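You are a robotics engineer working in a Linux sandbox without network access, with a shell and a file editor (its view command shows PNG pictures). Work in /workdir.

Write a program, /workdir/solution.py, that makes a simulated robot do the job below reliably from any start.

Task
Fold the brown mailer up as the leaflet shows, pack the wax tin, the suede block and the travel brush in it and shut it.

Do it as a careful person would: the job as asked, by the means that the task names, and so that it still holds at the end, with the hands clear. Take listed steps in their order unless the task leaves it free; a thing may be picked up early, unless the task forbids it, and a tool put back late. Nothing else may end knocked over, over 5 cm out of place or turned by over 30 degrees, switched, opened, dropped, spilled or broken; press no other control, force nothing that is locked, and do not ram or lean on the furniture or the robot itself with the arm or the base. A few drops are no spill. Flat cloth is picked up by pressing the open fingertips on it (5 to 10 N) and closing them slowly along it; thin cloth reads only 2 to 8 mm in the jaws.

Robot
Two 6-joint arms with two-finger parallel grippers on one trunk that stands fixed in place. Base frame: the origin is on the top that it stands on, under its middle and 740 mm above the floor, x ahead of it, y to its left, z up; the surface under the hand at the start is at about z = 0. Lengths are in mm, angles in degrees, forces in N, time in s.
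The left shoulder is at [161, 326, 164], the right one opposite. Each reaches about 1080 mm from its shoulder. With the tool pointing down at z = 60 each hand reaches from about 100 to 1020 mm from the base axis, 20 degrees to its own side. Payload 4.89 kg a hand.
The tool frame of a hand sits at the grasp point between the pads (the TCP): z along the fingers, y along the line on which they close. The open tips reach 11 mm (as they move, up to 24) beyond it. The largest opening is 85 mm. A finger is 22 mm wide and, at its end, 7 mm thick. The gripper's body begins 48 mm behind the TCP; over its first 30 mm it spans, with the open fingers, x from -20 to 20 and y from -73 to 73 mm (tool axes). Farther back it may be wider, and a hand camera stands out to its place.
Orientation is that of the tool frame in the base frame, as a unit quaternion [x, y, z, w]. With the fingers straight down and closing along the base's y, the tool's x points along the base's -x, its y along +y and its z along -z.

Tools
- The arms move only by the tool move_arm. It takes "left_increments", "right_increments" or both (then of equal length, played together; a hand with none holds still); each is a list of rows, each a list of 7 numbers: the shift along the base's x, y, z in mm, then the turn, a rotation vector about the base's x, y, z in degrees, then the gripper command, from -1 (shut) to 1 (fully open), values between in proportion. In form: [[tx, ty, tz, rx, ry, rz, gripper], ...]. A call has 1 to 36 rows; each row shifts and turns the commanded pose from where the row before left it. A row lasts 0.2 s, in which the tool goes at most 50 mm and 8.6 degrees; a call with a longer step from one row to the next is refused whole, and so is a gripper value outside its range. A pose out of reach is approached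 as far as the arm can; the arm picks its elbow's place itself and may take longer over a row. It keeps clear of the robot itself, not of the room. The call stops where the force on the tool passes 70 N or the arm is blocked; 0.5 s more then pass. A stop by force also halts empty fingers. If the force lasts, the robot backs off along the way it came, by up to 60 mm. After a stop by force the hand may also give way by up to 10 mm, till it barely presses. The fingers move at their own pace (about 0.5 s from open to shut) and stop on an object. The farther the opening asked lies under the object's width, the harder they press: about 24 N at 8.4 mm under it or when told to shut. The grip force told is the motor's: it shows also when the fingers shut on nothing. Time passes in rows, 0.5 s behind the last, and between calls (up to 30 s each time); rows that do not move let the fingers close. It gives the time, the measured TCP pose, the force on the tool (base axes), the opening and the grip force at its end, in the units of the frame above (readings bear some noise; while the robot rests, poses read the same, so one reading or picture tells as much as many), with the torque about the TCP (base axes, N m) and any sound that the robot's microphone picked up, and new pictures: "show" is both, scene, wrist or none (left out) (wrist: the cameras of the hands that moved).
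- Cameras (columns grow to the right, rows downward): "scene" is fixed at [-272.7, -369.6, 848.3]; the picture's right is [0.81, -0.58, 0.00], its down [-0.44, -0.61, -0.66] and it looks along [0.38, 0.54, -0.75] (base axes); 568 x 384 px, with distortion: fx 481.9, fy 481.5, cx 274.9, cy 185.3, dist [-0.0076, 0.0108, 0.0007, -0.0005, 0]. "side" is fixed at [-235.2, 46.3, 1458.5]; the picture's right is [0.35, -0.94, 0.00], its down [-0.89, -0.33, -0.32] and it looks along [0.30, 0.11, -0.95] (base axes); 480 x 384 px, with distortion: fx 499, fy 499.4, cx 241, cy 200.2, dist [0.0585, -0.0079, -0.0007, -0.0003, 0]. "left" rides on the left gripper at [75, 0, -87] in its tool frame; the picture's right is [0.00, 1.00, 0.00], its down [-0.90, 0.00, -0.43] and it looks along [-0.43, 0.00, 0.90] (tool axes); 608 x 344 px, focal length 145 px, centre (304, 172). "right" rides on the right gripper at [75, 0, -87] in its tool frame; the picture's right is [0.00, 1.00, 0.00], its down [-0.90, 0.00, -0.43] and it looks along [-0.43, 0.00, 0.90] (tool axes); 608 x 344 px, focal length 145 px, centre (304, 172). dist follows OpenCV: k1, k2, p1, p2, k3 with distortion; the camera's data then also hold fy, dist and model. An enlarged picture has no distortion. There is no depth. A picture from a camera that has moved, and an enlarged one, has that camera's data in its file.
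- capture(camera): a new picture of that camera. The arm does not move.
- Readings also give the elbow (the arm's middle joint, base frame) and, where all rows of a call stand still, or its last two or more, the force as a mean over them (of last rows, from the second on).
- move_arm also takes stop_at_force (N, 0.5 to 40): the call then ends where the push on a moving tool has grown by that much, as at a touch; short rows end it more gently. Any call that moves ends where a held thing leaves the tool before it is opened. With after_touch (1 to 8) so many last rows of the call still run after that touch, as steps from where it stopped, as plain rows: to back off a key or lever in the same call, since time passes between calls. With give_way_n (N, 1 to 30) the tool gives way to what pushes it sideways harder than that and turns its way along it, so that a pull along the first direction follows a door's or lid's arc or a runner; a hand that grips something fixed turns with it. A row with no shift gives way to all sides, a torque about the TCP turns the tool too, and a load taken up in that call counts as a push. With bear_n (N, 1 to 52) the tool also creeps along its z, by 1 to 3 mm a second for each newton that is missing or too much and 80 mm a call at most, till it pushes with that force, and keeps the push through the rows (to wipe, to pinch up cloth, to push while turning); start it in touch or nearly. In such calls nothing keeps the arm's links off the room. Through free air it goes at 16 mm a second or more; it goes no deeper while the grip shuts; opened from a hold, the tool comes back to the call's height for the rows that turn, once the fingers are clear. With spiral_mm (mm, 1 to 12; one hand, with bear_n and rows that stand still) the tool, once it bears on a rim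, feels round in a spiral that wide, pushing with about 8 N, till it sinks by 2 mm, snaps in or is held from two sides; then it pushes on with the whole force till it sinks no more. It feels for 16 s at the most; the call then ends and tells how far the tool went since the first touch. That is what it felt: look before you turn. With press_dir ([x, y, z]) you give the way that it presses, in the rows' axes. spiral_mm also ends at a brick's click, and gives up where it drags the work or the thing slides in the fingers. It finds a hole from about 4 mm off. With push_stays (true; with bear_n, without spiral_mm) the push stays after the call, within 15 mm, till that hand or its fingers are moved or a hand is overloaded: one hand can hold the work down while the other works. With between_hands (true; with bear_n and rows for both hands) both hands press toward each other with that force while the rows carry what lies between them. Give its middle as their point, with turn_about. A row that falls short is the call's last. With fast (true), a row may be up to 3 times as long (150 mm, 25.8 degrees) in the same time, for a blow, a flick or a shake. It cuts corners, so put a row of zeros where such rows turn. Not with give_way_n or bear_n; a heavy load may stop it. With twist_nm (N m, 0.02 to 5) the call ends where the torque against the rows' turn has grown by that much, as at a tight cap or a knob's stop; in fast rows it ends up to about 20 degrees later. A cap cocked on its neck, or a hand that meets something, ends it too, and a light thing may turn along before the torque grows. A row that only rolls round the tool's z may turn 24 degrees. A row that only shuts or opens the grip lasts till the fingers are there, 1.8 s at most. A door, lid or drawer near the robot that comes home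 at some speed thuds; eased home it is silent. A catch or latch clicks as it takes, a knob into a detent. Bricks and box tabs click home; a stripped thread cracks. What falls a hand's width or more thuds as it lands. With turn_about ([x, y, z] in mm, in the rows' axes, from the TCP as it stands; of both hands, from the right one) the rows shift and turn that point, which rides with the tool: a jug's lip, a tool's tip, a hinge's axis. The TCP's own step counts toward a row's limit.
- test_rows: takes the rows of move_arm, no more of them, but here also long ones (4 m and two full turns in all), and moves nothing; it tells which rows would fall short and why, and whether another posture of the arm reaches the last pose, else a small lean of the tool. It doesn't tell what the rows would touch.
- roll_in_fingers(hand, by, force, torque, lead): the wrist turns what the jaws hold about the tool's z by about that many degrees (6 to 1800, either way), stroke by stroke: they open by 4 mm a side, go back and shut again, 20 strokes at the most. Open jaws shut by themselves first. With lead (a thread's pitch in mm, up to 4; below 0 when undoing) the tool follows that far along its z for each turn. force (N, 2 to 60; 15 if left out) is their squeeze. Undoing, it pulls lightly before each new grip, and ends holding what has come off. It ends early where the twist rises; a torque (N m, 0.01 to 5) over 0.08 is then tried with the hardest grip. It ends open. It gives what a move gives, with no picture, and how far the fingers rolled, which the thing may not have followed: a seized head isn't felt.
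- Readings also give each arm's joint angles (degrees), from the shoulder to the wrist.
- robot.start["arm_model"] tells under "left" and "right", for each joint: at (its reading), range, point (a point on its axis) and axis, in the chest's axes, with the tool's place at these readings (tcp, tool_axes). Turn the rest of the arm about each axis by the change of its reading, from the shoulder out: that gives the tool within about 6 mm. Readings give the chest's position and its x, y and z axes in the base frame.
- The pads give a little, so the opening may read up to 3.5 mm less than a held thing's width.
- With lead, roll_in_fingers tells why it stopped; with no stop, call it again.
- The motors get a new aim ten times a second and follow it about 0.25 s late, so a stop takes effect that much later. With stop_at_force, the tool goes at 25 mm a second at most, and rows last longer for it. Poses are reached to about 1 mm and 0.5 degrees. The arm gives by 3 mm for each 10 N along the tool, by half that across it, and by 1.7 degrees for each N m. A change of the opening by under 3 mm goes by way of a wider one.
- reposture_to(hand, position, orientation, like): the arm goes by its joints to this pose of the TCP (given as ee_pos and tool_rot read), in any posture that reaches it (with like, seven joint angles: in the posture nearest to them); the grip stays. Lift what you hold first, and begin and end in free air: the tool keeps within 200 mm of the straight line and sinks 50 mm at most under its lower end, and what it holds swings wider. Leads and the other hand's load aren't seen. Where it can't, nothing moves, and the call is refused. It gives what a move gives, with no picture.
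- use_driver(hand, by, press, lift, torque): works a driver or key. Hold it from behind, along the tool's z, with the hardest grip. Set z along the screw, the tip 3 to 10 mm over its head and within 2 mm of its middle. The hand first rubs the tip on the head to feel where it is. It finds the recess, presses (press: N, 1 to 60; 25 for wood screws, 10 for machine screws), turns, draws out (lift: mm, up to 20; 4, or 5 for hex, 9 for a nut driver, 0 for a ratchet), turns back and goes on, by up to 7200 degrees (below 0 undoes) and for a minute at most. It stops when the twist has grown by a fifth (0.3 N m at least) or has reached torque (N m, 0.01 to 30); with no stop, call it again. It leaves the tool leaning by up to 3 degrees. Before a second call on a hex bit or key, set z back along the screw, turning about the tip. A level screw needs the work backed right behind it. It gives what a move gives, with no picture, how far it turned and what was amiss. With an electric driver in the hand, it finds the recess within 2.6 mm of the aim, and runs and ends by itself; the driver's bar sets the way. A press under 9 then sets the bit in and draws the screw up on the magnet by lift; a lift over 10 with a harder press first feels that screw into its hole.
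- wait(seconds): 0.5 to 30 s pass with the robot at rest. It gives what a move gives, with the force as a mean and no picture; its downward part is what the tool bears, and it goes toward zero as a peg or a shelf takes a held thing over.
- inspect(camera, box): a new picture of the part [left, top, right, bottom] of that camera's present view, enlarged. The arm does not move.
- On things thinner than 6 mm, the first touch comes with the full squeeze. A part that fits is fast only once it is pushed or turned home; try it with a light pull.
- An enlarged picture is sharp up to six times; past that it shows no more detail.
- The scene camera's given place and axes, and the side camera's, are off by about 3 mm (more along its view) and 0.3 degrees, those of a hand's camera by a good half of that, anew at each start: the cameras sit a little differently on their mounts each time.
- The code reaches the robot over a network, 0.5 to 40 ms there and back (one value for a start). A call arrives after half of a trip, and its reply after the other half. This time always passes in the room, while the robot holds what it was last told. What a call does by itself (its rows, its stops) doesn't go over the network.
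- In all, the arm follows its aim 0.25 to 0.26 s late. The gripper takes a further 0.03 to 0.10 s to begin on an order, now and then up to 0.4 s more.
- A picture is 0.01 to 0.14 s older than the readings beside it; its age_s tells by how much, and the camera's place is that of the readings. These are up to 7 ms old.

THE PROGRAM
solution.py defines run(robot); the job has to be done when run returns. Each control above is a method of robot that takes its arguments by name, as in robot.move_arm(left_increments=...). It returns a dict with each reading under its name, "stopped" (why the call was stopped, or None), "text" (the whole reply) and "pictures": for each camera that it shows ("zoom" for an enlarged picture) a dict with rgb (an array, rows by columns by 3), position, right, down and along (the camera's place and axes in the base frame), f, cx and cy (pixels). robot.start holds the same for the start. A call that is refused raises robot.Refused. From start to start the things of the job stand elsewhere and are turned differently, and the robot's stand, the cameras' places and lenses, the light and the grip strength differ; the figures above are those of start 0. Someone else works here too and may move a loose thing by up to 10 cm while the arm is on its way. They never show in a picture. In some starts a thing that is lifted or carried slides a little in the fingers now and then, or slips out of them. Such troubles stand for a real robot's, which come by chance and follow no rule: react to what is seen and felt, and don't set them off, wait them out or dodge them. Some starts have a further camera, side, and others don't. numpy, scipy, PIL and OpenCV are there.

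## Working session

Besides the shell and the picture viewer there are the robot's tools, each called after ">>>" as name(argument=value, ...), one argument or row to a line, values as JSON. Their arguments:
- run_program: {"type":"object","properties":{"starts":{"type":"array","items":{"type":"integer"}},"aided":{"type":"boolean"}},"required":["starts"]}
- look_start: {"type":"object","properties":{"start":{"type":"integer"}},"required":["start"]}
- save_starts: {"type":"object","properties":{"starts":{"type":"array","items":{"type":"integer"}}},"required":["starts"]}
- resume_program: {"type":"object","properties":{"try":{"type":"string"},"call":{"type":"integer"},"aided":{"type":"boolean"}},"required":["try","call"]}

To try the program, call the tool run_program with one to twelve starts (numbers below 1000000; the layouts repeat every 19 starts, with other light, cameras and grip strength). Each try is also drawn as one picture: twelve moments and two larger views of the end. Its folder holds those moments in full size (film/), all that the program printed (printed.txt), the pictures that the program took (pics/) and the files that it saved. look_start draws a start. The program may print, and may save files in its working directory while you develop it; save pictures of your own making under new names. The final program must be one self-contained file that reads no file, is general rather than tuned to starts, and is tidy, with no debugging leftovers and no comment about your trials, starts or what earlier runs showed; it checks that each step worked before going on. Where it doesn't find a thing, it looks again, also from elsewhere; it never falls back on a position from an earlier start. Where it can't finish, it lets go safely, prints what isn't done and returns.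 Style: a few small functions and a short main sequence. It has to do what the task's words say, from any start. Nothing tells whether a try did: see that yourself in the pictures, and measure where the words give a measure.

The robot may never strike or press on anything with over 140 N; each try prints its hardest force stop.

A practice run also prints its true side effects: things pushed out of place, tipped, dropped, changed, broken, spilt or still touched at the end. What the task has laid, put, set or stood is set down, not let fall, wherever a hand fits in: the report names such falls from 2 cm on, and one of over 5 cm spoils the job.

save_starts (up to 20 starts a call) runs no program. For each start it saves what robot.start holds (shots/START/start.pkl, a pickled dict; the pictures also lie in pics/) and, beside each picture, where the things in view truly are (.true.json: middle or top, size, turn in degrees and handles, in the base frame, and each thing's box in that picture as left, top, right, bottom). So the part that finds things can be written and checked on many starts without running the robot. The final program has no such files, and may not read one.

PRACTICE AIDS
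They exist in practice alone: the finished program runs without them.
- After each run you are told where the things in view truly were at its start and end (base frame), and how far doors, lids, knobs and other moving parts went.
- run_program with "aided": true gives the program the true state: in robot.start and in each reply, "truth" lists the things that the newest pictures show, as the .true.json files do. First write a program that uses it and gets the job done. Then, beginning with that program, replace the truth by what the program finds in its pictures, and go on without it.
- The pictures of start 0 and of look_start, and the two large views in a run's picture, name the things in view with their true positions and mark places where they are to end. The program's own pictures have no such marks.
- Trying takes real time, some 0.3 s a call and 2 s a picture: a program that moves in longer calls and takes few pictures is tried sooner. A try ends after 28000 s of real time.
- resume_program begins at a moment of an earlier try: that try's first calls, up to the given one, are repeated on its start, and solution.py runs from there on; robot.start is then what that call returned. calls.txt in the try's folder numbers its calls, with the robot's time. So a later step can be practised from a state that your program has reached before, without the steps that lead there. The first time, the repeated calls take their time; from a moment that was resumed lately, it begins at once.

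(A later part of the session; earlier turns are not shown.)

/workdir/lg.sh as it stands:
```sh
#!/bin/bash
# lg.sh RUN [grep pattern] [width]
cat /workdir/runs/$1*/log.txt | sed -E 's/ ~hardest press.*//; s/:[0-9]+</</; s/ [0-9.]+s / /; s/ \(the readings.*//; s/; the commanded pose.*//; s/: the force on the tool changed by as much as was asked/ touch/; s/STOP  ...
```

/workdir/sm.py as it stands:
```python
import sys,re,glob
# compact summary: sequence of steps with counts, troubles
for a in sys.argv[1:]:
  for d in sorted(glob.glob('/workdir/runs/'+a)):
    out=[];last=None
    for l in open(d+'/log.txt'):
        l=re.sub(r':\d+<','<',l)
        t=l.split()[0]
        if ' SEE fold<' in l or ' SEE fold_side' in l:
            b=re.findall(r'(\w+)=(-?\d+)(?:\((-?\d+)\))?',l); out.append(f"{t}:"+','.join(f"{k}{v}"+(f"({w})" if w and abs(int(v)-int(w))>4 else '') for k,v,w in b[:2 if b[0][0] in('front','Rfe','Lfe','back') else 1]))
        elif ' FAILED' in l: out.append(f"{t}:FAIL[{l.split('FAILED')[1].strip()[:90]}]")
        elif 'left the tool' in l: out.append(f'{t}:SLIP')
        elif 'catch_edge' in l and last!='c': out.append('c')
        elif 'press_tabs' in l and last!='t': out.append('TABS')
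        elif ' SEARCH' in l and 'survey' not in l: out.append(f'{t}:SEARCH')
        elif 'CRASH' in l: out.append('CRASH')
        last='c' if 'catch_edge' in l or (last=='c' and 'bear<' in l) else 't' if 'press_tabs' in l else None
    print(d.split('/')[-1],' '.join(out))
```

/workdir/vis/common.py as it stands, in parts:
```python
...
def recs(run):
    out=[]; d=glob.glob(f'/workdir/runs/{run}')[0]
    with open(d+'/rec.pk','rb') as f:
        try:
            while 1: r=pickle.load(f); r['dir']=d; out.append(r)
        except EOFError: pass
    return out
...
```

```bash
cd /workdir; python3 sm.py '044*' | sed -E 's/ [0-9]+:(back[0-9]+,lid-?[0-9]+|front[0-9]+,[A-Za-z]+-?[0-9]+|[RL]fe[0-9()]+,[RL]be[0-9()]+|[RL]w[0-9]+|tuck[0-9]+)//g' | cut -c1-420; echo; ./lg.sh 044_start173 '.' 250 | awk '$1>335' | grep -vE 'let_go|stand_by' | head -40
```

```text
044_start141 c c c c TABS c 589:lid83 610:lid90
044_start142 c c c c 580:lid87 604:lid89
044_start163 c c c c 663:lid84 683:lid90
044_start164 c c 220:front84(76),Rfe90(95) c 306:FAIL[roll_side<fold_side stopped in row 26 (left hand): the force on the tool passed its limit ] TABS c 681:lid92 721:lid92 760:lid90 780:lid90
044_start166 c c c c 675:lid85 694:lid90
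044_start170 c c c c 561:lid85 580:lid90
044_start171 c c c c 579:lid88 603:lid90
044_start172 c c 187:FAIL[sweep_ear<fold_ear stopped in row 12 (left hand): the force on the tool passed its limit a] 261:front86(75),Rfe90 c c 636:lid85 655:lid90
044_start173 c c c c 380:FAIL[pick<transfer out of reach] 394:FAIL[pick<transfer out of reach] 410:FAIL[pick<transfer stopped in row 22 (right hand): the arm was blocked (arm near the robot's bo] 423:FAIL[pick<transfer out of reach] 436:FAIL[pick<transfer stopped in row 20 (right hand): the arm was blocked (arm near the robot's bo] 451:FAIL[pick<transfer stopped in row 26 (right hand): the arm was blocked (arm near t
044_start174 c c c c 577:lid84 596:lid90
044_start175 c c 248:front84(76),Rfe90 c c 576:lid85 596:lid90
044_start176 c 156:FAIL[check_pinch<fold_back_wall the flap is not in the jaws] 158:FAIL[spare<roomiest the arm would meet the wall] 221:back57(20),lid-29(35) 283:back54(18),lid-26(34) 348:back60(19),lid-32(38)

341   c189 roll_side<fold_side L[-83 26 29] e[0.3 -2.6 4.9] lF[2 -5 10] o6.4 rF[1 -3 22]
342   c190 push_till_click<roll_side L[-83 28 23] e[0.3 -0.5 6.1] lF[3 0 9] o6.4 rF[1 -3 23]
343   c191 push_till_click<roll_side L[-83 29 18] e[0.4 -0. 6.7] lF[4 -1 10] o6.4 rF[0 -2 22]
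344   c192 push_till_click<roll_side L[-83 28 14] e[0.1 -0.6 8.2] lF[0 2 20] o6.6 rF[1 -4 23]
344   c193 push_till_click<roll_side L[-83 28 14] e[0.1 -0.9 10.7] lF[-2 3 29] o6.6 rF[1 -3 22] ~heard: click
348   c194 roll_side<fold_side L[-131 -1 133] e[-1.4 -0.8 2.8] o19.6 rF[0 -3 23]
348 SEE fold<fold_tray p195 [253 -20 -82] 244/259 err[-0.3 -0.3  0.3] Lw=98 Lr=85(87) Li=94
350   c197 pack<run L[-131 -2 132] o19.6 R[42 0 128]
362   c199 pick<transfer R[201 -247 69] e[-2.2 -1.7 2.5]
362 LOOK relocate<pick p200 wax tin [  40.  -263.5    0. ] sc[0.98, 0.96] err[-2.  23.5  0. ] z9
363   c201 pick<transfer R[207 -247 45] e[-1.9 -1.2 2.3] o78.5
367   c202 pick<transfer R[215 -242 21]
373   c203 pick<transfer R[207 -243 67]
373 LOOK relocate<pick p204 wax tin [  46.5 -333.     0. ] sc[0.96, 1.02] err[-0.5  9.   0. ] z9
380   c205 pick<transfer R[274 -246 185] e[-0. 1.6 117.5] ~right hand out of reach, approached as far as the arm can: row 7 (row 7: the arm would meet the robot's body; short by 36.0 mm and 0.0 degrees)
380 FAILED pick<transfer out of reach
394   c209 pick<transfer R[262 -242 189] e[-11.3 6. 121.9] ~right hand out of reach, approached as far as the arm can: row 20 (row 20: the arm would meet the robot's body; short by 13.0 mm and 4.0 degrees)
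394 FAILED pick<transfer out of reach
410   c213 pick<transfer R[236 -211 189] e[-40. 29.8 122.2] STOP row 22 (right hand): the arm was blocked (arm near the robot's body)
410 FAILED pick<transfer stopped in row 22 (right hand): the arm was blocked (arm near the robot's body)
423   c217 pick<transfer R[241 -216 189] e[-34.3 25.8 121.6] ~right hand out of reach, approached as far as the arm can: row 15 (row 15: the arm would meet the robot's body; short by 14.0 mm and 3.0 degrees)
423 FAILED pick<transfer out of reach
436   c221 pick<transfer R[269 -247 242] e[-9.1 5.3 174.2] STOP row 20 (right hand): the arm was blocked (arm near the robot's body)
436 FAILED pick<transfer stopped in row 20 (right hand): the arm was blocked (arm near the robot's body)
451   c225 pick<transfer R[269 -248 240] e[-9.1 4.5 172.2] STOP row 26 (right hand): the arm was blocked (arm near the robot's body)
451 FAILED pick<transfer stopped in row 26 (right hand): the arm was blocked (arm near the robot's body)
467   c229 pick<transfer R[258 -242 241] e[-25.3 13.5 173.7] STOP row 30 (right hand): the arm was blocked (arm near the robot's body)
467 FAILED pick<transfer stopped in row 30 (right hand): the arm was blocked (arm near the robot's body)
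485   c233 pick<transfer R[253 -240 239] e[-30.8 15.5 172.2] STOP row 17 (right hand): the arm was blocked (arm near the robot's body)
485 FAILED pick<transfer stopped in row 17 (right hand): the arm was blocked (arm near the robot's body)
492 END cpu 60
```

```bash
cd /workdir && ./lg.sh 044_start176 '.' 200 | awk '$1>120' | grep -E 'SEE|FAIL|fold_back|taut|close_on|drag|press|bear' | head -75
```

```text
121   c63 drag<fetch_blank R[51 246 23] o2.1
122   c64 drag<fetch_blank R[71 275 23] o2.1
123   c65 drag<fetch_blank R[91 302 24] o2.1
124   c66 drag<fetch_blank R[114 330 23] o2.1
125   c67 drag<fetch_blank R[136 357 23] o2.1
126   c68 drag<fetch_blank R[158 384 24] e[2.9 1.1 0.1] o2.1
126 SEE drag<fetch_blank p69 [239 -20 -90] 350/373 err[ 0.6 -1.9 -0.1]
130   c71 fold_back_wall<fold L[1 -27 50]
130 SEE fold_back_wall<fold p72 [240 -19 -90] 302/327 err[ 0.3 -0.8  0.1]
131   c74 press<fold_back_wall L[0 -26 12] e[-0.2 -2.4 1.9]
133   c75 press<fold_back_wall L[0 -24 4] e[-0.5 0.4 10.5] lF[-9 -6 36]
140   c76 fold_back_wall<fold lF[-4 -1 34] R[31 -13 182] rF[5 0 2] o2.1
141   c77 pull_taut<fold_back_wall lF[-5 0 34] R[31 -14 183] rF[3 1 1] o2.1
142   c78 pull_taut<fold_back_wall lF[-4 -2 33] R[31 -15 184] rF[4 0 0] o2.1
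142   c79 pull_taut<fold_back_wall lF[-5 -1 34] R[31 -15 186] rF[4 1 0] o2.1
143   c80 pull_taut<fold_back_wall lF[-5 -1 32] R[32 -17 187] rF[4 1 -1] o2.1
144   c81 pull_taut<fold_back_wall lF[-5 0 33] R[31 -18 187] rF[3 1 -3] o2.1
148   c82 fold_back_wall<fold lF[-4 -1 33] R[30 231 65] e[-0.3 2.8 1.5] rF[2 7 2] o2.3
149   c83 pull_taut<fold_back_wall lF[-4 -1 34] R[30 231 66] rF[1 6 2] o2.3
150   c84 pull_taut<fold_back_wall lF[-4 -1 34] R[30 232 67] rF[2 2 1] o2.3
150   c85 pull_taut<fold_back_wall lF[-4 -1 33] R[30 232 68] o2.1
151   c86 pull_taut<fold_back_wall lF[-4 -1 34] R[30 232 69] rF[-3 0 0] o2.1
152   c87 pull_taut<fold_back_wall lF[-4 -1 34] R[30 233 71] o2.1
152   c88 pull_taut<fold_back_wall lF[-4 0 33] R[30 234 73] o2.1 ~the right wrist leant on something, up to 29 N
156   c89 fold_back_wall<fold lF[-4 -2 34] R[31 221 70] e[1.2 3.8 1.2] rF[0 7 3] o4.0 ~the right wrist leant on something, up to 33 N
156 FAILED check_pinch<fold_back_wall the flap is not in the jaws
158 FAILED spare<roomiest the arm would meet the wall
166 SEE look_over<fold p95 [239 -16 -90] 248/419 err[-0.1 -2.4  0. ] back=16 lid=-9 tuck=41
173 SEE grab_raised_tuck<fetch_blank p99 [239 -16 -90] 198/347 err[-0.1 -2.1  0.2] back=7(9) lid=3(16) tuck=36(28)
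177   c101 close_on<grab_raised_tuck R[29 215 41] o1.7
177   c102 drag<fetch_blank R[30 214 41] o1.7
178   c103 drag<fetch_blank R[30 214 41] o1.7
179   c104 drag<fetch_blank R[30 214 41] o1.7
180   c105 drag<fetch_blank R[30 214 41] o1.7
180   c106 drag<fetch_blank R[30 215 40] o1.7
181   c107 drag<fetch_blank R[30 215 40] o1.7
181 SEE drag<fetch_blank p108 [241 -17 -90] 149/261 err[-0.4 -3.1  0.1] lid=3(16)
185   c110 fold_back_wall<fold L[-2 -22 49]
185 SEE fold_back_wall<fold p111 [249 -13 -92] 84/163 err[-4.8  4.2 -1.9] lid=3(16)
186   c113 press<fold_back_wall L[-1 -22 9]
188   c114 press<fold_back_wall L[0 -23 4] e[0.5 1.1 10.1] lF[-6 1 29]
189   c115 bear<press L[1 -23 4] e[0.6 1.1 13. ] lF[-7 0 37]
196   c116 fold_back_wall<fold lF[-5 2 43] R[34 -11 176] e[4.3 1.7 -4.1] rF[15 3 -8] o1.7
200   c117 fold_back_wall<fold lF[-4 9 35] R[28 213 52] e[-1.7 -8.3 -3.4] rF[0 -18 -4] o2.1
204   c118 fold_back_wall<fold lF[-3 6 36] R[30 208 52] e[0.1 4.1 1.1] rF[3 10 3] o2.0
212   c119 fold_back_wall<fold lF[-6 4 38] R[33 21 147] rF[13 1 1] o2.2
215   c120 fold_back_wall<fold lF[-7 3 37] R[32 21 147] rF[13 1 2] o2.2
217   c121 fold_back_wall<fold lF[-7 3 37] R[30 108 160] e[-0.4 -1.6 -3. ] rF[2 -1 -5] o2.2
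220   c122 fold_back_wall<fold lF[-7 2 37] R[120 -1 189]
221   c123 fold_back_wall<fold L[-1 -24 18]
221 SEE fold<fold_tray p124 [247 -17 -90] 244/265 err[-0.5  0.1 -0. ] back=57(20) lid=-29(35) tuck=38 Lbe=-13(0) Rbe=-19(0)
230 SEE look_over<fold p130 [246 -17 -90] 357/423 err[-0.3 -1.1 -0.1] back=54 lid=-23(35) tuck=39(5) Lbe=-13(0) Rbe=-19(0)
237 SEE grab_raised_tuck<fetch_blank p134 [245 -18 -90] 294/369 err[ 0.8 -2.  -0. ] back=52(20) lid=-23(35) tuck=37(5) Lbe=-13(0) Rbe=-19(0)
240   c136 close_on<grab_raised_tuck R[30 177 112] o2.1
241   c137 drag<fetch_blank R[29 177 112] o2.1
242   c138 drag<fetch_blank R[29 175 113] o2.1
242   c139 drag<fetch_blank R[29 175 113] o2.1
243   c140 drag<fetch_blank R[28 173 112] o2.1
244   c141 drag<fetch_blank R[28 173 112] o2.1
245   c142 drag<fetch_blank R[28 172 112] o2.1
245 SEE drag<fetch_blank p143 [243 -17 -90] 294/344 err[ 1.1 -2.8 -0.1] back=52(18) lid=-23(36) tuck=37(12) Lbe=-13(0) Rbe=-19(0)
249   c145 fold_back_wall<fold L[0 -25 50]
249 SEE fold_back_wall<fold p146 [245 -15 -90] 249/297 err[ 0.2 -0.8 -0.1] back=52(18) lid=-23(36) tuck=37(12) Lbe=-13(0)
250   c148 press<fold_back_wall L[0 -26 10]
252   c149 press<fold_back_wall L[0 -22 4] e[0.1 1.6 10.6] lF[-5 -3 31]
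252   c150 bear<press L[0 -22 4] e[0.2 1.6 12.8] lF[-5 -3 36]
260   c151 fold_back_wall<fold lF[-4 -1 40] R[31 -14 179] rF[3 3 -6] o2.1
264   c152 fold_back_wall<fold lF[-3 3 33] R[30 216 54] e[-0. -5.5 -1.9] rF[0 -12 -3] o2.1
268   c153 fold_back_wall<fold lF[-2 -1 32] R[31 210 55] e[0.8 6.2 3.5] rF[2 16 8] o2.1
275   c154 fold_back_wall<fold lF[-3 -1 34] R[31 20 148] rF[6 1 1] o2.1
278   c155 fold_back_wall<fold lF[-3 0 33] R[31 20 148] rF[6 1 2] o2.1
281   c156 fold_back_wall<fold lF[-2 -1 34] R[31 107 163] rF[1 -2 -4] o2.1
283   c157 fold_back_wall<fold lF[-2 0 35] R[119 -2 189]
283   c158 fold_back_wall<fold L[0 -23 19]
283 SEE fold<fold_tray p159 [247 -14 -90] 239/261 err[-1.1  0.1  0.1] back=54(18) lid=-26(34) tuck=37 Lbe=-11(0) Rbe=-16(0)
```

```bash
cd /workdir && grep -l 'leant' runs/0[34]*/log.txt | tr '\n' ' '; echo; grep -h 'leant' runs/04*/log.txt | sed -E 's/.*c[0-9]+ ([a-z_]+):.*~(the .* leant[^~]*).*/\1 \2/' | sort | uniq -c; cat > vis/moved.py <<'EOF'
from common import *
# where items lay at each close look compared with where they were expected
for run in sorted(glob.glob('/workdir/runs/0[34]*')):
    try: R=[r for r in recs(run.split('/')[-1]) if r['kind']=='close']
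    except Exception as e: continue
    for r in R:
        T=r['pics'][0].get('truth',{}).get(r['name'])
        if not T: continue
        c=np.array(T.get('centre') or T.get('top'))[:2]; d=c-r['near'][:2]; e=None if r['got'] is None else c-r['got'][:2]
        if np.linalg.norm(d)>14 or e is None or np.linalg.norm(e)>6: print(run[-12:],f"t{r['t']:.0f}",r['name'],'near',r['near'][:2].round(),'true',c,'moved',d.round(),'err',e)
EOF
cd vis; grep -n 'def recs' -A8 common.py; python3 moved.py
```

```text
runs/034_start8/log.txt runs/036_start16/log.txt runs/044_start176/log.txt 
      1 fold_back_wall the right wrist leant on something, up to 33 N
      1 pull_taut the right wrist leant on something, up to 29 N
48:def recs(run):
49-    out=[]; d=glob.glob(f'/workdir/runs/{run}')[0]
50-    with open(d+'/rec.pk','rb') as f:
51-        try:
52-            while 1: r=pickle.load(f); r['dir']=d; out.append(r)
53-        except EOFError: pass
54-    return out
55-def rpics(r): return [tinted({**p,'rgb':cv2.imread(f"{r['dir']}/pics/{p['n']:03d}_{p['cam']}.png")[...,::-1].copy()}) for p in r['pics']]
56-def rtruth(r):
/033_start14 t441 suede block near [272. -30.] true [278. -30.] moved [6. 0.] err [16.5  1.5]
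/033_start14 t447 suede block near [272. -32.] true [288. -29.] moved [16.  3.] err [1.7 0.2]
/033_start14 t462 suede block near [293. -30.] true [327. -26.] moved [34.  4.] err [-1.8  0.2]
/033_start14 t474 suede block near [327. -26.] true [331.  -9.] moved [ 4. 17.] err [-0.8 -0.3]
/033_start14 t482 suede block near [332.  -9.] true [328. -10.] moved [-4. -1.] err None
/033_start14 t521 suede block near [332.  -9.] true [284.  -6.] moved [-48.   3.] err None
/033_start14 t559 suede block near [332.  -9.] true [213. -23.] moved [-119.  -14.] err None
/033_start14 t598 suede block near [332.  -9.] true [206. -26.] moved [-126.  -17.] err None
/033_start14 t636 suede block near [332.  -9.] true [206. -26.] moved [-126.  -17.] err None
s/033_start3 t24 suede block near [339. 259.] true [340. 259.] moved [1. 0.] err None
s/033_start3 t423 suede block near [273. -26.] true [275. -26.] moved [ 2. -0.] err [13.4 -0.3]
s/033_start3 t448 travel brush near [245.  17.] true [248.  16.] moved [ 3. -1.] err [16.6  0.9]
s/033_start3 t453 travel brush near [251.  14.] true [267.  19.] moved [16.  5.] err [12.9  0.9]
s/033_start7 t62 suede block near [338. 443.] true [338. 436.] moved [-0. -7.] err [ -2.9 -30. ]
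s/033_start7 t68 suede block near [338. 439.] true [336. 410.] moved [ -2. -29.] err [ 0.8 -7.9]
s/033_start7 t95 travel brush near [ 438. -238.] true [ 438. -233.] moved [0. 5.] err [-0.8  6.8]
/034_start14 t28 suede block near [ 279. -359.] true [ 279. -364.] moved [ 0. -5.] err None
/034_start17 t32 wax tin near [ 421. -241.] true [ 421. -237.] moved [-0.  4.] err [0.5 8.6]
s/034_start3 t64 suede block near [340. 261.] true [340. 262.] moved [0. 1.] err [ 0.1 12.9]
s/034_start7 t62 suede block near [ 81. 276.] true [ 74. 263.] moved [ -7. -13.] err [1.5 3. ]
s/034_start8 t67 suede block near [319. 259.] true [319. 259.] moved [-0. -0.] err [ 1.3 11.2]
s/035_start0 t49 suede block near [341. 280.] true [341. 280.] moved [-0.  0.] err None
s/035_start0 t455 suede block near [281. -33.] true [281. -33.] moved [ 0. -0.] err [17.2  0.6]
s/035_start0 t470 suede block near [339. 278.] true [293. -36.] moved [ -46. -314.] err None
/035_start12 t34 suede block near [341. 540.] true [341. 540.] moved [-0. -0.] err [ -3.6 -17.8]
/035_start12 t59 suede block near [198. 244.] true [331. 515.] moved [132. 272.] err None
/035_start12 t416 wax tin near [ 280. -199.] true [ 278. -197.] moved [-2.  2.] err [-4.1  4.9]
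/035_start15 t26 wax tin near [261. 321.] true [261. 324.] moved [-0.  3.] err [1.3 7.9]
/035_start15 t485 wax tin near [260. 180.] true [258. 177.] moved [-2. -3.] err [-5.3 -4.6]
/035_start15 t550 suede block near [ 241. -199.] true [ 240. -199.] moved [-1.  0.] err [-6.1  1.4]
s/035_start7 t102 travel brush near [ 440. -239.] true [ 440. -241.] moved [-0. -2.] err [-0.2 10. ]
s/035_start7 t418 wax tin near [ 341. -279.] true [ 367. -218.] moved [26. 61.] err [-0.4  0.3]
s/035_start8 t30 wax tin near [ 440. -239.] true [ 440. -236.] moved [-0.  3.] err [0.8 8.9]
s/035_start9 t61 travel brush near [ 441. -239.] true [ 441. -239.] moved [0. 0.] err [ 0.5 10.3]
/036_start14 t476 suede block near [ 259. -578.] true [ 282. -486.] moved [23. 92.] err [-0.7  5.9]
/036_start16 t67 suede block near [ 179. -360.] true [ 219. -419.] moved [ 40. -59.] err [ 0.5 -7. ]
/036_start16 t114 travel brush near [201. 480.] true [227. 507.] moved [26. 27.] err [0.8 0.1]
s/036_start2 t383 wax tin near [ 298. -201.] true [ 299. -198.] moved [1. 3.] err [-3.4  5.3]
s/036_start5 t455 travel brush near [ 440. -239.] true [ 439. -239.] moved [-1. -0.] err None
037_start115 t16 suede block near [ 25. 265.] true [ 24. 269.] moved [-1.  4.] err [4.  5.5]
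037_start120 t371 suede block near [ 58. 272.] true [138. 288.] moved [80. 16.] err None
037_start127 t56 suede block near [114. 152.] true [192. 180.] moved [78. 28.] err [-0.5  0. ]
037_start127 t112 travel brush near [ 468. -254.] true [ 461. -262.] moved [-7. -8.] err None
038_start111 t652 suede block near [ 202. -680.] true [ 146. -667.] moved [-56.  13.] err [0.  0.7]
038_start111 t718 travel brush near [206. 160.] true [191. 152.] moved [-15.  -8.] err [-1.5 -0.1]
038_start117 t421 wax tin near [ 170. -200.] true [ 180. -191.] moved [10.  9.] err [-10.   5.]
038_start117 t434 wax tin near [ 190. -196.] true [ 180. -191.] moved [-10.   5.] err [ 40.  -13.5]
038_start117 t446 wax tin near [ 140. -178.] true [ 180. -191.] moved [ 40. -14.] err [ 0.5 16. ]
038_start117 t452 wax tin near [ 180. -207.] true [ 180. -191.] moved [ 0. 16.] err [-9.   5.5]
038_start117 t469 wax tin near [ 189. -196.] true [ 180. -191.] moved [-9.  6.] err [ 40.5 -13.5]
038_start117 t482 wax tin near [ 140. -178.] true [ 180. -191.] moved [ 40. -14.] err [ 1.  15.5]
038_start117 t488 wax tin near [ 179. -206.] true [ 180. -191.] moved [ 1. 16.] err [-8.5  6. ]
038_start117 t497 wax tin near [ 188. -197.] true [ 180. -191.] moved [-8.  6.] err [-3.5  9. ]
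038_start117 t507 wax tin near [ 184. -200.] true [ 180. -191.] moved [-4.  9.] err [-6.5  7. ]
038_start129 t516 wax tin near [268. 291.] true [211. 342.] moved [-58.  51.] err [-3.  4.]
039_start115 t21 suede block near [ 25. 265.] true [ 24. 269.] moved [-1.  4.] err [4. 5.]
039_start132 t45 travel brush near [ 335. -270.] true [ 334. -269.] moved [-1.  1.] err None
039_start132 t57 travel brush near [ 335. -270.] true [ 334. -269.] moved [-1.  1.] err None
039_start132 t69 travel brush near [ 335. -270.] true [ 334. -269.] moved [-1.  1.] err None
039_start132 t81 travel brush near [ 335. -270.] true [ 334. -269.] moved [-1.  1.] err None
039_start132 t93 travel brush near [ 335. -270.] true [ 334. -269.] moved [-1.  1.] err None
039_start132 t105 travel brush near [ 335. -270.] true [ 334. -269.] moved [-1.  1.] err None
039_start132 t117 travel brush near [ 335. -270.] true [ 334. -269.] moved [-1.  1.] err None
039_start132 t129 travel brush near [ 335. -270.] true [ 334. -269.] moved [-1.  1.] err None
039_start132 t141 travel brush near [ 335. -270.] true [ 334. -269.] moved [-1.  1.] err None
040_start132 t409 wax tin near [ 300. -200.] true [ 299. -199.] moved [-1.  1.] err [-2.5  6. ]
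040_start135 t390 wax tin near [ 279. -199.] true [ 277. -199.] moved [-2.  0.] err [-5.8  2.3]
040_start141 t571 travel brush near [ 355. -330.] true [ 358. -335.] moved [ 3. -5.] err None
040_start141 t587 travel brush near [ 355. -330.] true [ 358. -335.] moved [ 3. -5.] err None
040_start141 t603 travel brush near [ 355. -330.] true [ 358. -335.] moved [ 3. -5.] err None
040_start141 t619 travel brush near [ 355. -330.] true [ 358. -335.] moved [ 3. -5.] err None
040_start141 t636 travel brush near [ 355. -330.] true [ 358. -335.] moved [ 3. -5.] err None
040_start141 t652 travel brush near [ 355. -330.] true [ 358. -335.] moved [ 3. -5.] err None
040_start141 t668 travel brush near [ 355. -330.] true [ 358. -335.] moved [ 3. -5.] err None
040_start141 t685 travel brush near [ 355. -330.] true [ 358. -335.] moved [ 3. -5.] err None
040_start141 t701 travel brush near [ 355. -330.] true [ 358. -335.] moved [ 3. -5.] err None
040_start141 t717 travel brush near [ 355. -330.] true [ 358. -335.] moved [ 3. -5.] err None
040_start147 t27 suede block near [ 188. -295.] true [ 254. -317.] moved [ 66. -22.] err [ 2. -1.]
042_start149 t75 suede block near [ 180. -360.] true [ 179. -364.] moved [-1. -4.] err [-3.5 -6.5]
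042_start149 t88 suede block near [ 182. -358.] true [ 155. -375.] moved [-28. -18.] err [1. 1.]
042_start149 t137 travel brush near [120. 240.] true [192. 261.] moved [72. 21.] err None
042_start158 t341 wax tin near [ 341. -284.] true [ 417. -317.] moved [ 76. -33.] err [-1.   0.5]
042_start162 t24 wax tin near [ 120. -160.] true [ 120. -162.] moved [ 0. -2.] err [-6. -2.]
042_start167 t22 wax tin near [225. 105.] true [240. 131.] moved [15. 26.] err [10.  13.5]
042_start167 t32 wax tin near [230. 118.] true [263. 164.] moved [33. 46.] err [4.  7.5]
044_start164 t491 suede block near [281. 620.] true [259. 563.] moved [-22. -57.] err [ -7.7 -22.3]
044_start164 t493 suede block near [267. 585.] true [248. 538.] moved [-19. -47.] err [ 0.3 -1.3]
044_start170 t334 wax tin near [ 215. -300.] true [ 214. -307.] moved [-1. -7.] err [-6.  -5.5]
044_start170 t352 wax tin near [ 279. -199.] true [ 273. -196.] moved [-6.  3.] err [-7.3  6.8]
044_start171 t401 suede block near [343. 280.] true [338. 274.] moved [-5. -6.] err [-3.  -5.5]
044_start171 t408 suede block near [341. 279.] true [297. 193.] moved [-44. -86.] err [-0.  -0.5]
044_start172 t433 wax tin near [ 279. -198.] true [ 355. -171.] moved [76. 27.] err [ 0.4 -0.4]
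044_start173 t362 wax tin near [  40. -260.] true [  42. -287.] moved [  2. -27.] err [  2.  -23.5]
044_start173 t373 wax tin near [  40. -264.] true [  47. -342.] moved [  7. -78.] err [ 0.5 -9. ]
044_start174 t32 suede block near [ 80. 181.] true [ 38. 154.] moved [-42. -27.] err [0.5 0. ]
044_start174 t389 wax tin near [ 299. -199.] true [ 298. -200.] moved [-1. -1.] err [-6.3  2.8]
044_start175 t457 travel brush near [246.  11.] true [243.  13.] moved [-3.  2.] err None
```

```bash
cd /workdir && ls && wc -l src/*.py && cat src/a_motion.py src/b_room.py
```

```text
__pycache__
b.sh
ed.py
exp
geo.py
lg.sh
loc
pics
rect.py
runs
s2.pk
shots
sm.py
solution.py
src
src_old
start0
v
v.png
v1.png
v2.png
vis
  200 src/a_motion.py
  108 src/b_room.py
  201 src/b_see.py
   89 src/b_spot.py
  136 src/b_track.py
  331 src/c_fold.py
  202 src/d_pack.py
  100 src/e_close.py
  153 src/f_main.py
 1520 total
import re
import numpy as np
import cv2
from collections import namedtuple
from contextlib import suppress
from scipy.ndimage import maximum_filter1d
from scipy.spatial.transform import Rotation

HANDS = {-1: "left", 1: "right"}
PAN_X, PAN_Y, ROOM_WALL = 60.0, 420.0, 700.0
CARD = 1.5


class Failed(Exception):
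    """A step that went wrong and may be tried again."""


class GivenUp(Exception):
    """The job cannot be finished."""


def vec(*values):
    return np.array(values, float)


def unit(degrees):
    return vec(np.cos(np.radians(degrees)), np.sin(np.radians(degrees)))


def wrap(degrees, period=360):
    return (degrees + period / 2) % period - period / 2


def spin(x=0.0, y=0.0, z=0.0):
    return Rotation.from_rotvec(np.radians([x, y, z]))


def tip_reach(opening):
    """How far the fingertips stand beyond the tool's centre point."""
    return np.sqrt(57.5 ** 2 - (opening / 2 - 5.5) ** 2) - 33.1


def down(camera, lean_x=0.0, lean_y=0.0):
    """Fingers down, the camera toward that bearing, the wrist leaning toward +x and +y."""
    return spin(y=lean_x) * spin(x=-lean_y) * spin(z=camera) * spin(x=180)


def bearing(v):
    return np.degrees(np.arctan2(v[1], v[0]))


def pan_axis(hand):
    return vec(PAN_X, -hand * PAN_Y)


def stretch(hand, wrist):
    """The bearing in which that arm stretches to have its wrist there. The hand's camera cannot swing through it."""
    reach = wrist[:2] - pan_axis(hand)
    return bearing(reach) - hand * np.degrees(np.arcsin(min(1, 133.3 / np.linalg.norm(reach))))


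# A waypoint: the point between the fingertips, the tool's turn, the opening, and mm per row to get there.
Way = namedtuple("Way", "tip turn opening pace", defaults=(None, None, 45.0))


def along(way, distance, **changes):
    """The waypoint moved along its own fingers."""
    return way._replace(tip=way.tip + way.turn.apply([0, 0, distance]), **changes)


def level_with(way, z):
    return way._replace(tip=vec(*way.tip[:2], z))


def above(way, height, **changes):
    return way._replace(tip=way.tip + [0, 0, height], **changes)


class Arms:
    """Moves the hands (-1 left, 1 right) along waypoints given in a frame on the table."""

    def __init__(self, robot):
        self.robot, self.reading = robot, robot.start
        self.origin, self.axes, self.standing = vec(0, 0, 0), spin(), []
        self.opening = {h: float(np.clip(self.read(h, "opening"), 0, 85)) for h in HANDS}
        self.aim = {h: self.measured(h) for h in HANDS}

    def read(self, hand, name):
        return np.array(self.reading[f"{HANDS[hand]}_{name}"], float)

    def measured(self, hand):
        return self.read(hand, "ee_pos"), Rotation.from_quat(self.read(hand, "tool_rot"))

    def set_frame(self, x, y, yaw):
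        self.origin, self.axes = vec(x, y, self.origin[2]), spin(z=yaw)

    def force(self, hand):
        return self.axes.inv().apply(self.read(hand, "ft_force"))

    def heard(self, sound):
        return sound in self.reading["text"]

    def stretch_way(self, hand):
        """The level direction in which that arm stretches out."""
        return self.axes.inv().apply([*unit(stretch(hand, self.aim[hand][0])), 0])[:2]

    def to_base(self, way):
        return way._replace(tip=self.origin + self.axes.apply(way.tip), turn=self.axes * way.turn)

    def from_base(self, way):
        return way._replace(tip=self.axes.inv().apply(way.tip - self.origin), turn=self.axes.inv() * way.turn)

    def local(self, pose, opening):
        tip = pose[0] + pose[1].apply([0, 0, tip_reach(opening)])
        return self.from_base(Way(tip, pose[1], opening))

    def at(self, hand):
        return self.local(self.aim[hand], self.opening[hand])

    def felt(self, hand):
        return self.local(self.measured(hand), float(np.clip(self.read(hand, "opening"), 0, 85)))

    def trust_reading(self, *hands):
        """In free air, count from where the hand really is, which cancels the arm's sag."""
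        for hand in hands:
            self.aim[hand] = self.measured(hand)

    def poses(self, hand, ways):
        """One tool pose and opening for each row along the waypoints."""
        here, out = self.at(hand), []
        for way in ways:
            if way.tip is None and way.opening is not None:
                way = along(here, tip_reach(way.opening) - tip_reach(here.opening), opening=way.opening)
            way = Way(*(old if new is None else new for old, new in zip(here, way)))
            shift, turn = np.subtract(way.tip, here.tip), (way.turn * here.turn.inv()).as_rotvec()
            sweep = np.degrees(np.linalg.norm(turn))
            count = max(np.linalg.norm(shift) / way.pace, sweep / min(8.0, way.pace), 1.0)
            for part in np.linspace(0, 1, int(np.ceil(count - 1e-6)) + 1)[1:]:
                opening = here.opening + part * (way.opening - here.opening)
                tip, tool, *_ = eased(hand, self.to_base(Way(here.tip + part * shift, Rotation.from_rotvec(part * turn) * here.turn)))
                out.append((tip - tool.apply([0, 0, tip_reach(opening)]), tool, opening))
            here = way
        return out

    def move(self, paths, **options):
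        """Plays each hand's waypoints together. Where something slips from the fingers it goes on; the caller checks its grip."""
        plans = {h: self.poses(h, ways) for h, ways in paths.items()}
        resting = {h: [(*self.aim[h], self.opening[h])] for h in HANDS if h not in plans}
        first, length, stops = 0, max(map(len, plans.values())), 0
        while first < length:
            steps = range(first, min(first + 36, length))
            rows = {f"{HANDS[h]}_increments": [self.row(h, *plan[min(i, len(plan) - 1)]) for i in steps] for h, plan in plans.items()}
            self.reading = self.robot.move_arm(**rows, **options)
            stop = self.reading["stopped"] or "out of reach" * ("out of reach" in self.reading["text"])
            if not stop:
                first += 36
                continue
            stops, row = stops + 1, re.search(r"row (\d+)", stop)
            first += int(row.group(1)) - 1 if row else 0
            self.opening.update({h: plan[min(first, len(plan) - 1)][2] for h, plan in plans.items()})
            self.trust_reading(*HANDS)
            if "stop_at_force" in options:
                return
            if stops > 3 or "left the tool" not in stop:
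                raise Failed(stop)
            plans.update(resting)

    def row(self, hand, place, tool, opening):
        """The next row for move_arm, shortened to what a row may do."""
        shift, turn = place - self.aim[hand][0], np.degrees((tool * self.aim[hand][1].inv()).as_rotvec())
        part = min(1.0, 49.9 / (np.linalg.norm(shift) + 1e-9), 8.55 / (np.linalg.norm(turn) + 1e-9))
        self.aim[hand], self.opening[hand] = (self.aim[hand][0] + part * shift, spin(*part * turn) * self.aim[hand][1]), opening
        return [float(v) for v in (*part * shift, *part * turn, np.clip(opening / 42.5 - 1, -1, 1))]

    def go(self, hand, *ways, **options):
        return self.move({hand: ways}, **options)


def pause(seconds):
    return [Way(None)] * round(seconds / 0.2)


def rise(arms, height, *hands):
    """Lifts the hands straight up, if they are lower than that."""
    arms.move({h: [Way(vec(*arms.at(h).tip[:2], max(height, arms.at(h).tip[2])))] for h in hands})


def let_go(arms):
    """Sets down or frees whatever the hands hold, and lifts them off the work. The lower one, which may pin it, goes last."""
    for hand in sorted(HANDS, key=lambda h: -arms.at(h).tip[2]):
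        width = float(arms.read(hand, "opening"))
        with suppress(Failed):
            if width > 1 and arms.read(hand, "finger_force") > 2:
                if width > 12:
                    arms.go(hand, Way(arms.at(hand).tip * [1, 1, 0], pace=5), stop_at_force=5)
                arms.go(hand, Way(None, opening=min(85, max(36, width + 12))), *pause(0.4))
            if arms.at(hand).tip[2] < 100:
                arms.go(hand, along(arms.at(hand), -45, pace=15))
        with suppress(Failed):
            rise(arms, 130, hand)


def balls(*rods):
    """Rows of x, y, z and radius that fill these rods, each given by its ends and radius."""
    return np.vstack([np.linspace([*a, r], [*b, r], 2 + int(np.linalg.norm(np.subtract(a, b)) / 30)) for a, b, r in rods])


def gap(these, those):
    return (np.linalg.norm(these[:, None, :3] - those[None, :, :3], axis=2) - these[:, 3:] - those[:, 3]).min()


MAST = balls(((0, 0, 0), (0, 0, 30), 48), ((-60, 0, 75), (35, 0, 75), 25), ((10, 0, 80), (-110, 0, 850), 20))


def arm_shape(hand, way):
    """Balls for the arm's base and upper arm, its forearm and its hand, and the degrees that its joints have left."""
    mirror = vec(1, hand, 1, 1)
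    tip, (camera, jaws, fingers) = way.tip * mirror[:3], way.turn.apply(np.eye(3)) * mirror[:3]
    wrist, shoulder = tip - 266 * fingers, vec(*pan_axis(1), 163)
    ahead, side = vec(*unit(stretch(1, wrist)), 0), vec(*unit(stretch(1, wrist) + 90), 0)
    outer = np.cross(fingers, side) / np.linalg.norm(np.cross(fingers, side))
    knee = wrist - 100 * outer - 127 * side
    span = vec((knee - shoulder) @ ahead, knee[2] - 163)
    length = np.clip(np.linalg.norm(span), 40, 816)
    lift = unit(bearing(span) + np.degrees(np.arccos((425 ** 2 + length ** 2 - 392 ** 2) / (850 * length))))
    elbow = shoulder + 425 * (lift[0] * ahead + [0, 0, lift[1]])
    near = balls((shoulder - [0, 0, 143], shoulder, 62), (shoulder + 58 * side, shoulder + 158 * side, 60), (shoulder + 138 * side, elbow + 138 * side, 50))
    middle = balls((elbow + 20 * side, elbow + 150 * side, 57), (elbow + 7 * side, knee, 38))
    far = balls((knee - 20 * side, knee + 110 * side, 41), (wrist - 110 * outer, wrist - 10 * outer, 41), (wrist - 22 * fingers, tip - 114 * fingers, 41),
                (tip - 134 * fingers + 40 * camera, tip - 123 * fingers + 81 * camera, 24), (tip - 90 * fingers - 55 * jaws, tip - 90 * fingers + 55 * jaws, 20))
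    twist = abs(bearing([-camera @ outer, camera @ np.cross(fingers, outer)]))
    return near * mirror, middle * mirror, far * mirror, min(175 - twist, (length - 118) / 2, (810 - length) / 2)


def room(hand, way, obstacles):
    """About how many millimetres the arm has to spare at a waypoint in the base frame."""
    near, middle, far, joints = arm_shape(hand, way)
    whole = np.vstack([near, middle, far])
    return min(2 * joints, gap(near, far) - 45, gap(whole, MAST), gap(whole, obstacles),
               (far[:, 2] - far[:, 3]).min() + 10, ROOM_WALL - 10 - (far[:, 0] + far[:, 3]).max())


def roomiest(options, room_of, enough):
    """The first option that has room enough, else the one with the most."""
    tried = []
    for option in options:
        tried.append((room_of(option), option))
        if tried[-1][0] >= enough:
            break
    return max(tried, key=lambda pair: pair[0])[1]


def eased(hand, way):
    """The waypoint in the base frame, its wrist leaning outward a little if the arm would otherwise meet its own shoulder."""
    def spare(way):
        near, _, far, _ = arm_shape(hand, way)
        if (far[:, 0] + far[:, 3]).max() > ROOM_WALL:
            raise Failed("the arm would meet the wall")
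        return gap(near, far) - 45

    axis = unit(bearing((way.tip - way.turn.apply([0, 0, 266]))[:2] - pan_axis(hand)) + 90)
    return roomiest((way._replace(turn=spin(*lean * axis) * way.turn) for lean in range(13)), spare, 2)


def polar_path(hand, here, goal, height, wider):
    """Waypoints in the base frame, at one height, round the arm's own base and the way that the wrist can turn."""
    def polar(way):
        fingers, reach = way.turn.apply([0, 0, 1]), way.tip[:2] - pan_axis(hand)
        lean = vec(fingers[1], -fingers[0], 0) * np.degrees(np.arccos(min(1, -fingers[2]))) / (np.hypot(*fingers[:2]) + 1e-9)
        twist = bearing((spin(*-lean) * way.turn).apply([1, 0, 0])) - stretch(hand, way.tip - 266 * fingers)
        return vec(np.linalg.norm(reach), (hand * bearing(reach) + 120) % 360 - 120, twist % 360, *lean)

    start, end, ways = polar(here), polar(goal), []
    steps = int(np.abs((end - start) / [45, 2600 / max(start[0], end[0]), 7.5, 7.5, 7.5, 7.5]).max()) + 1
    for part in np.linspace(0, 1, steps + 1)[1:]:
        radius, angle, twist, *lean = start + part * (end - start)
        tip = vec(*pan_axis(hand) + (radius + wider * np.sin(np.pi * part)) * unit(hand * angle), height)
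        ways.append(Way(tip, spin(*lean) * down(twist + stretch(hand, tip + spin(*lean).apply([0, 0, 266]))), goal.opening))
    return ways


# Balls round the fingertips, for the fingers and what they may hold.
LOAD = np.array([(0, 0, 30, 40), *((*30 * unit(a), 0, 10) for a in range(0, 360, 60))])


def route(arms, hand, goal, height, things=(), skim=None):
    """Waypoints to the goal at that height, or higher or wider where the other arm, the leaflet or those things are in the way.
    Told a lower height to skim at, they keep as near to it as there is room, and end over the goal."""
    def room_on(ways):
        return min(min(gap(LOAD + (*way.tip, 0), obstacles), room(hand, way, obstacles)) for way in ways)

    here, obstacles = arms.at(hand), np.vstack([*arm_shape(-hand, arms.to_base(arms.at(-hand)))[:3], *arms.standing, *things])
    path = roomiest((polar_path(hand, arms.to_base(here), arms.to_base(goal), height + higher, wider)
                     for higher in (0, 50, 110, 180) for wider in (0, 50, -50, 100, -100, -150)), room_on, 10)
    if skim:
        lows = [roomiest((level_with(way, z) for z in np.arange(skim, way.tip[2], 8)), lambda low: room_on([low]), min(10, room_on([way]) - 2)).tip[2] for way in path]
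        path = [level_with(way, z)._replace(pace=35) for way, z in zip(path, maximum_filter1d(lows, 3))]
    return [level_with(here, max(path[0].tip[2], here.tip[2])), *map(arms.from_base, path), *[goal] * (not skim)]


def standing_by(arms, hand):
    return arms.from_base(Way(vec(340, -hand * 250, 280), down(180), 0))


def stand_by(arms, hand):
    goal = standing_by(arms, hand)
    if np.linalg.norm(goal.tip - arms.at(hand).tip) > 20:
        arms.go(hand, *route(arms, hand, goal, 280))
```

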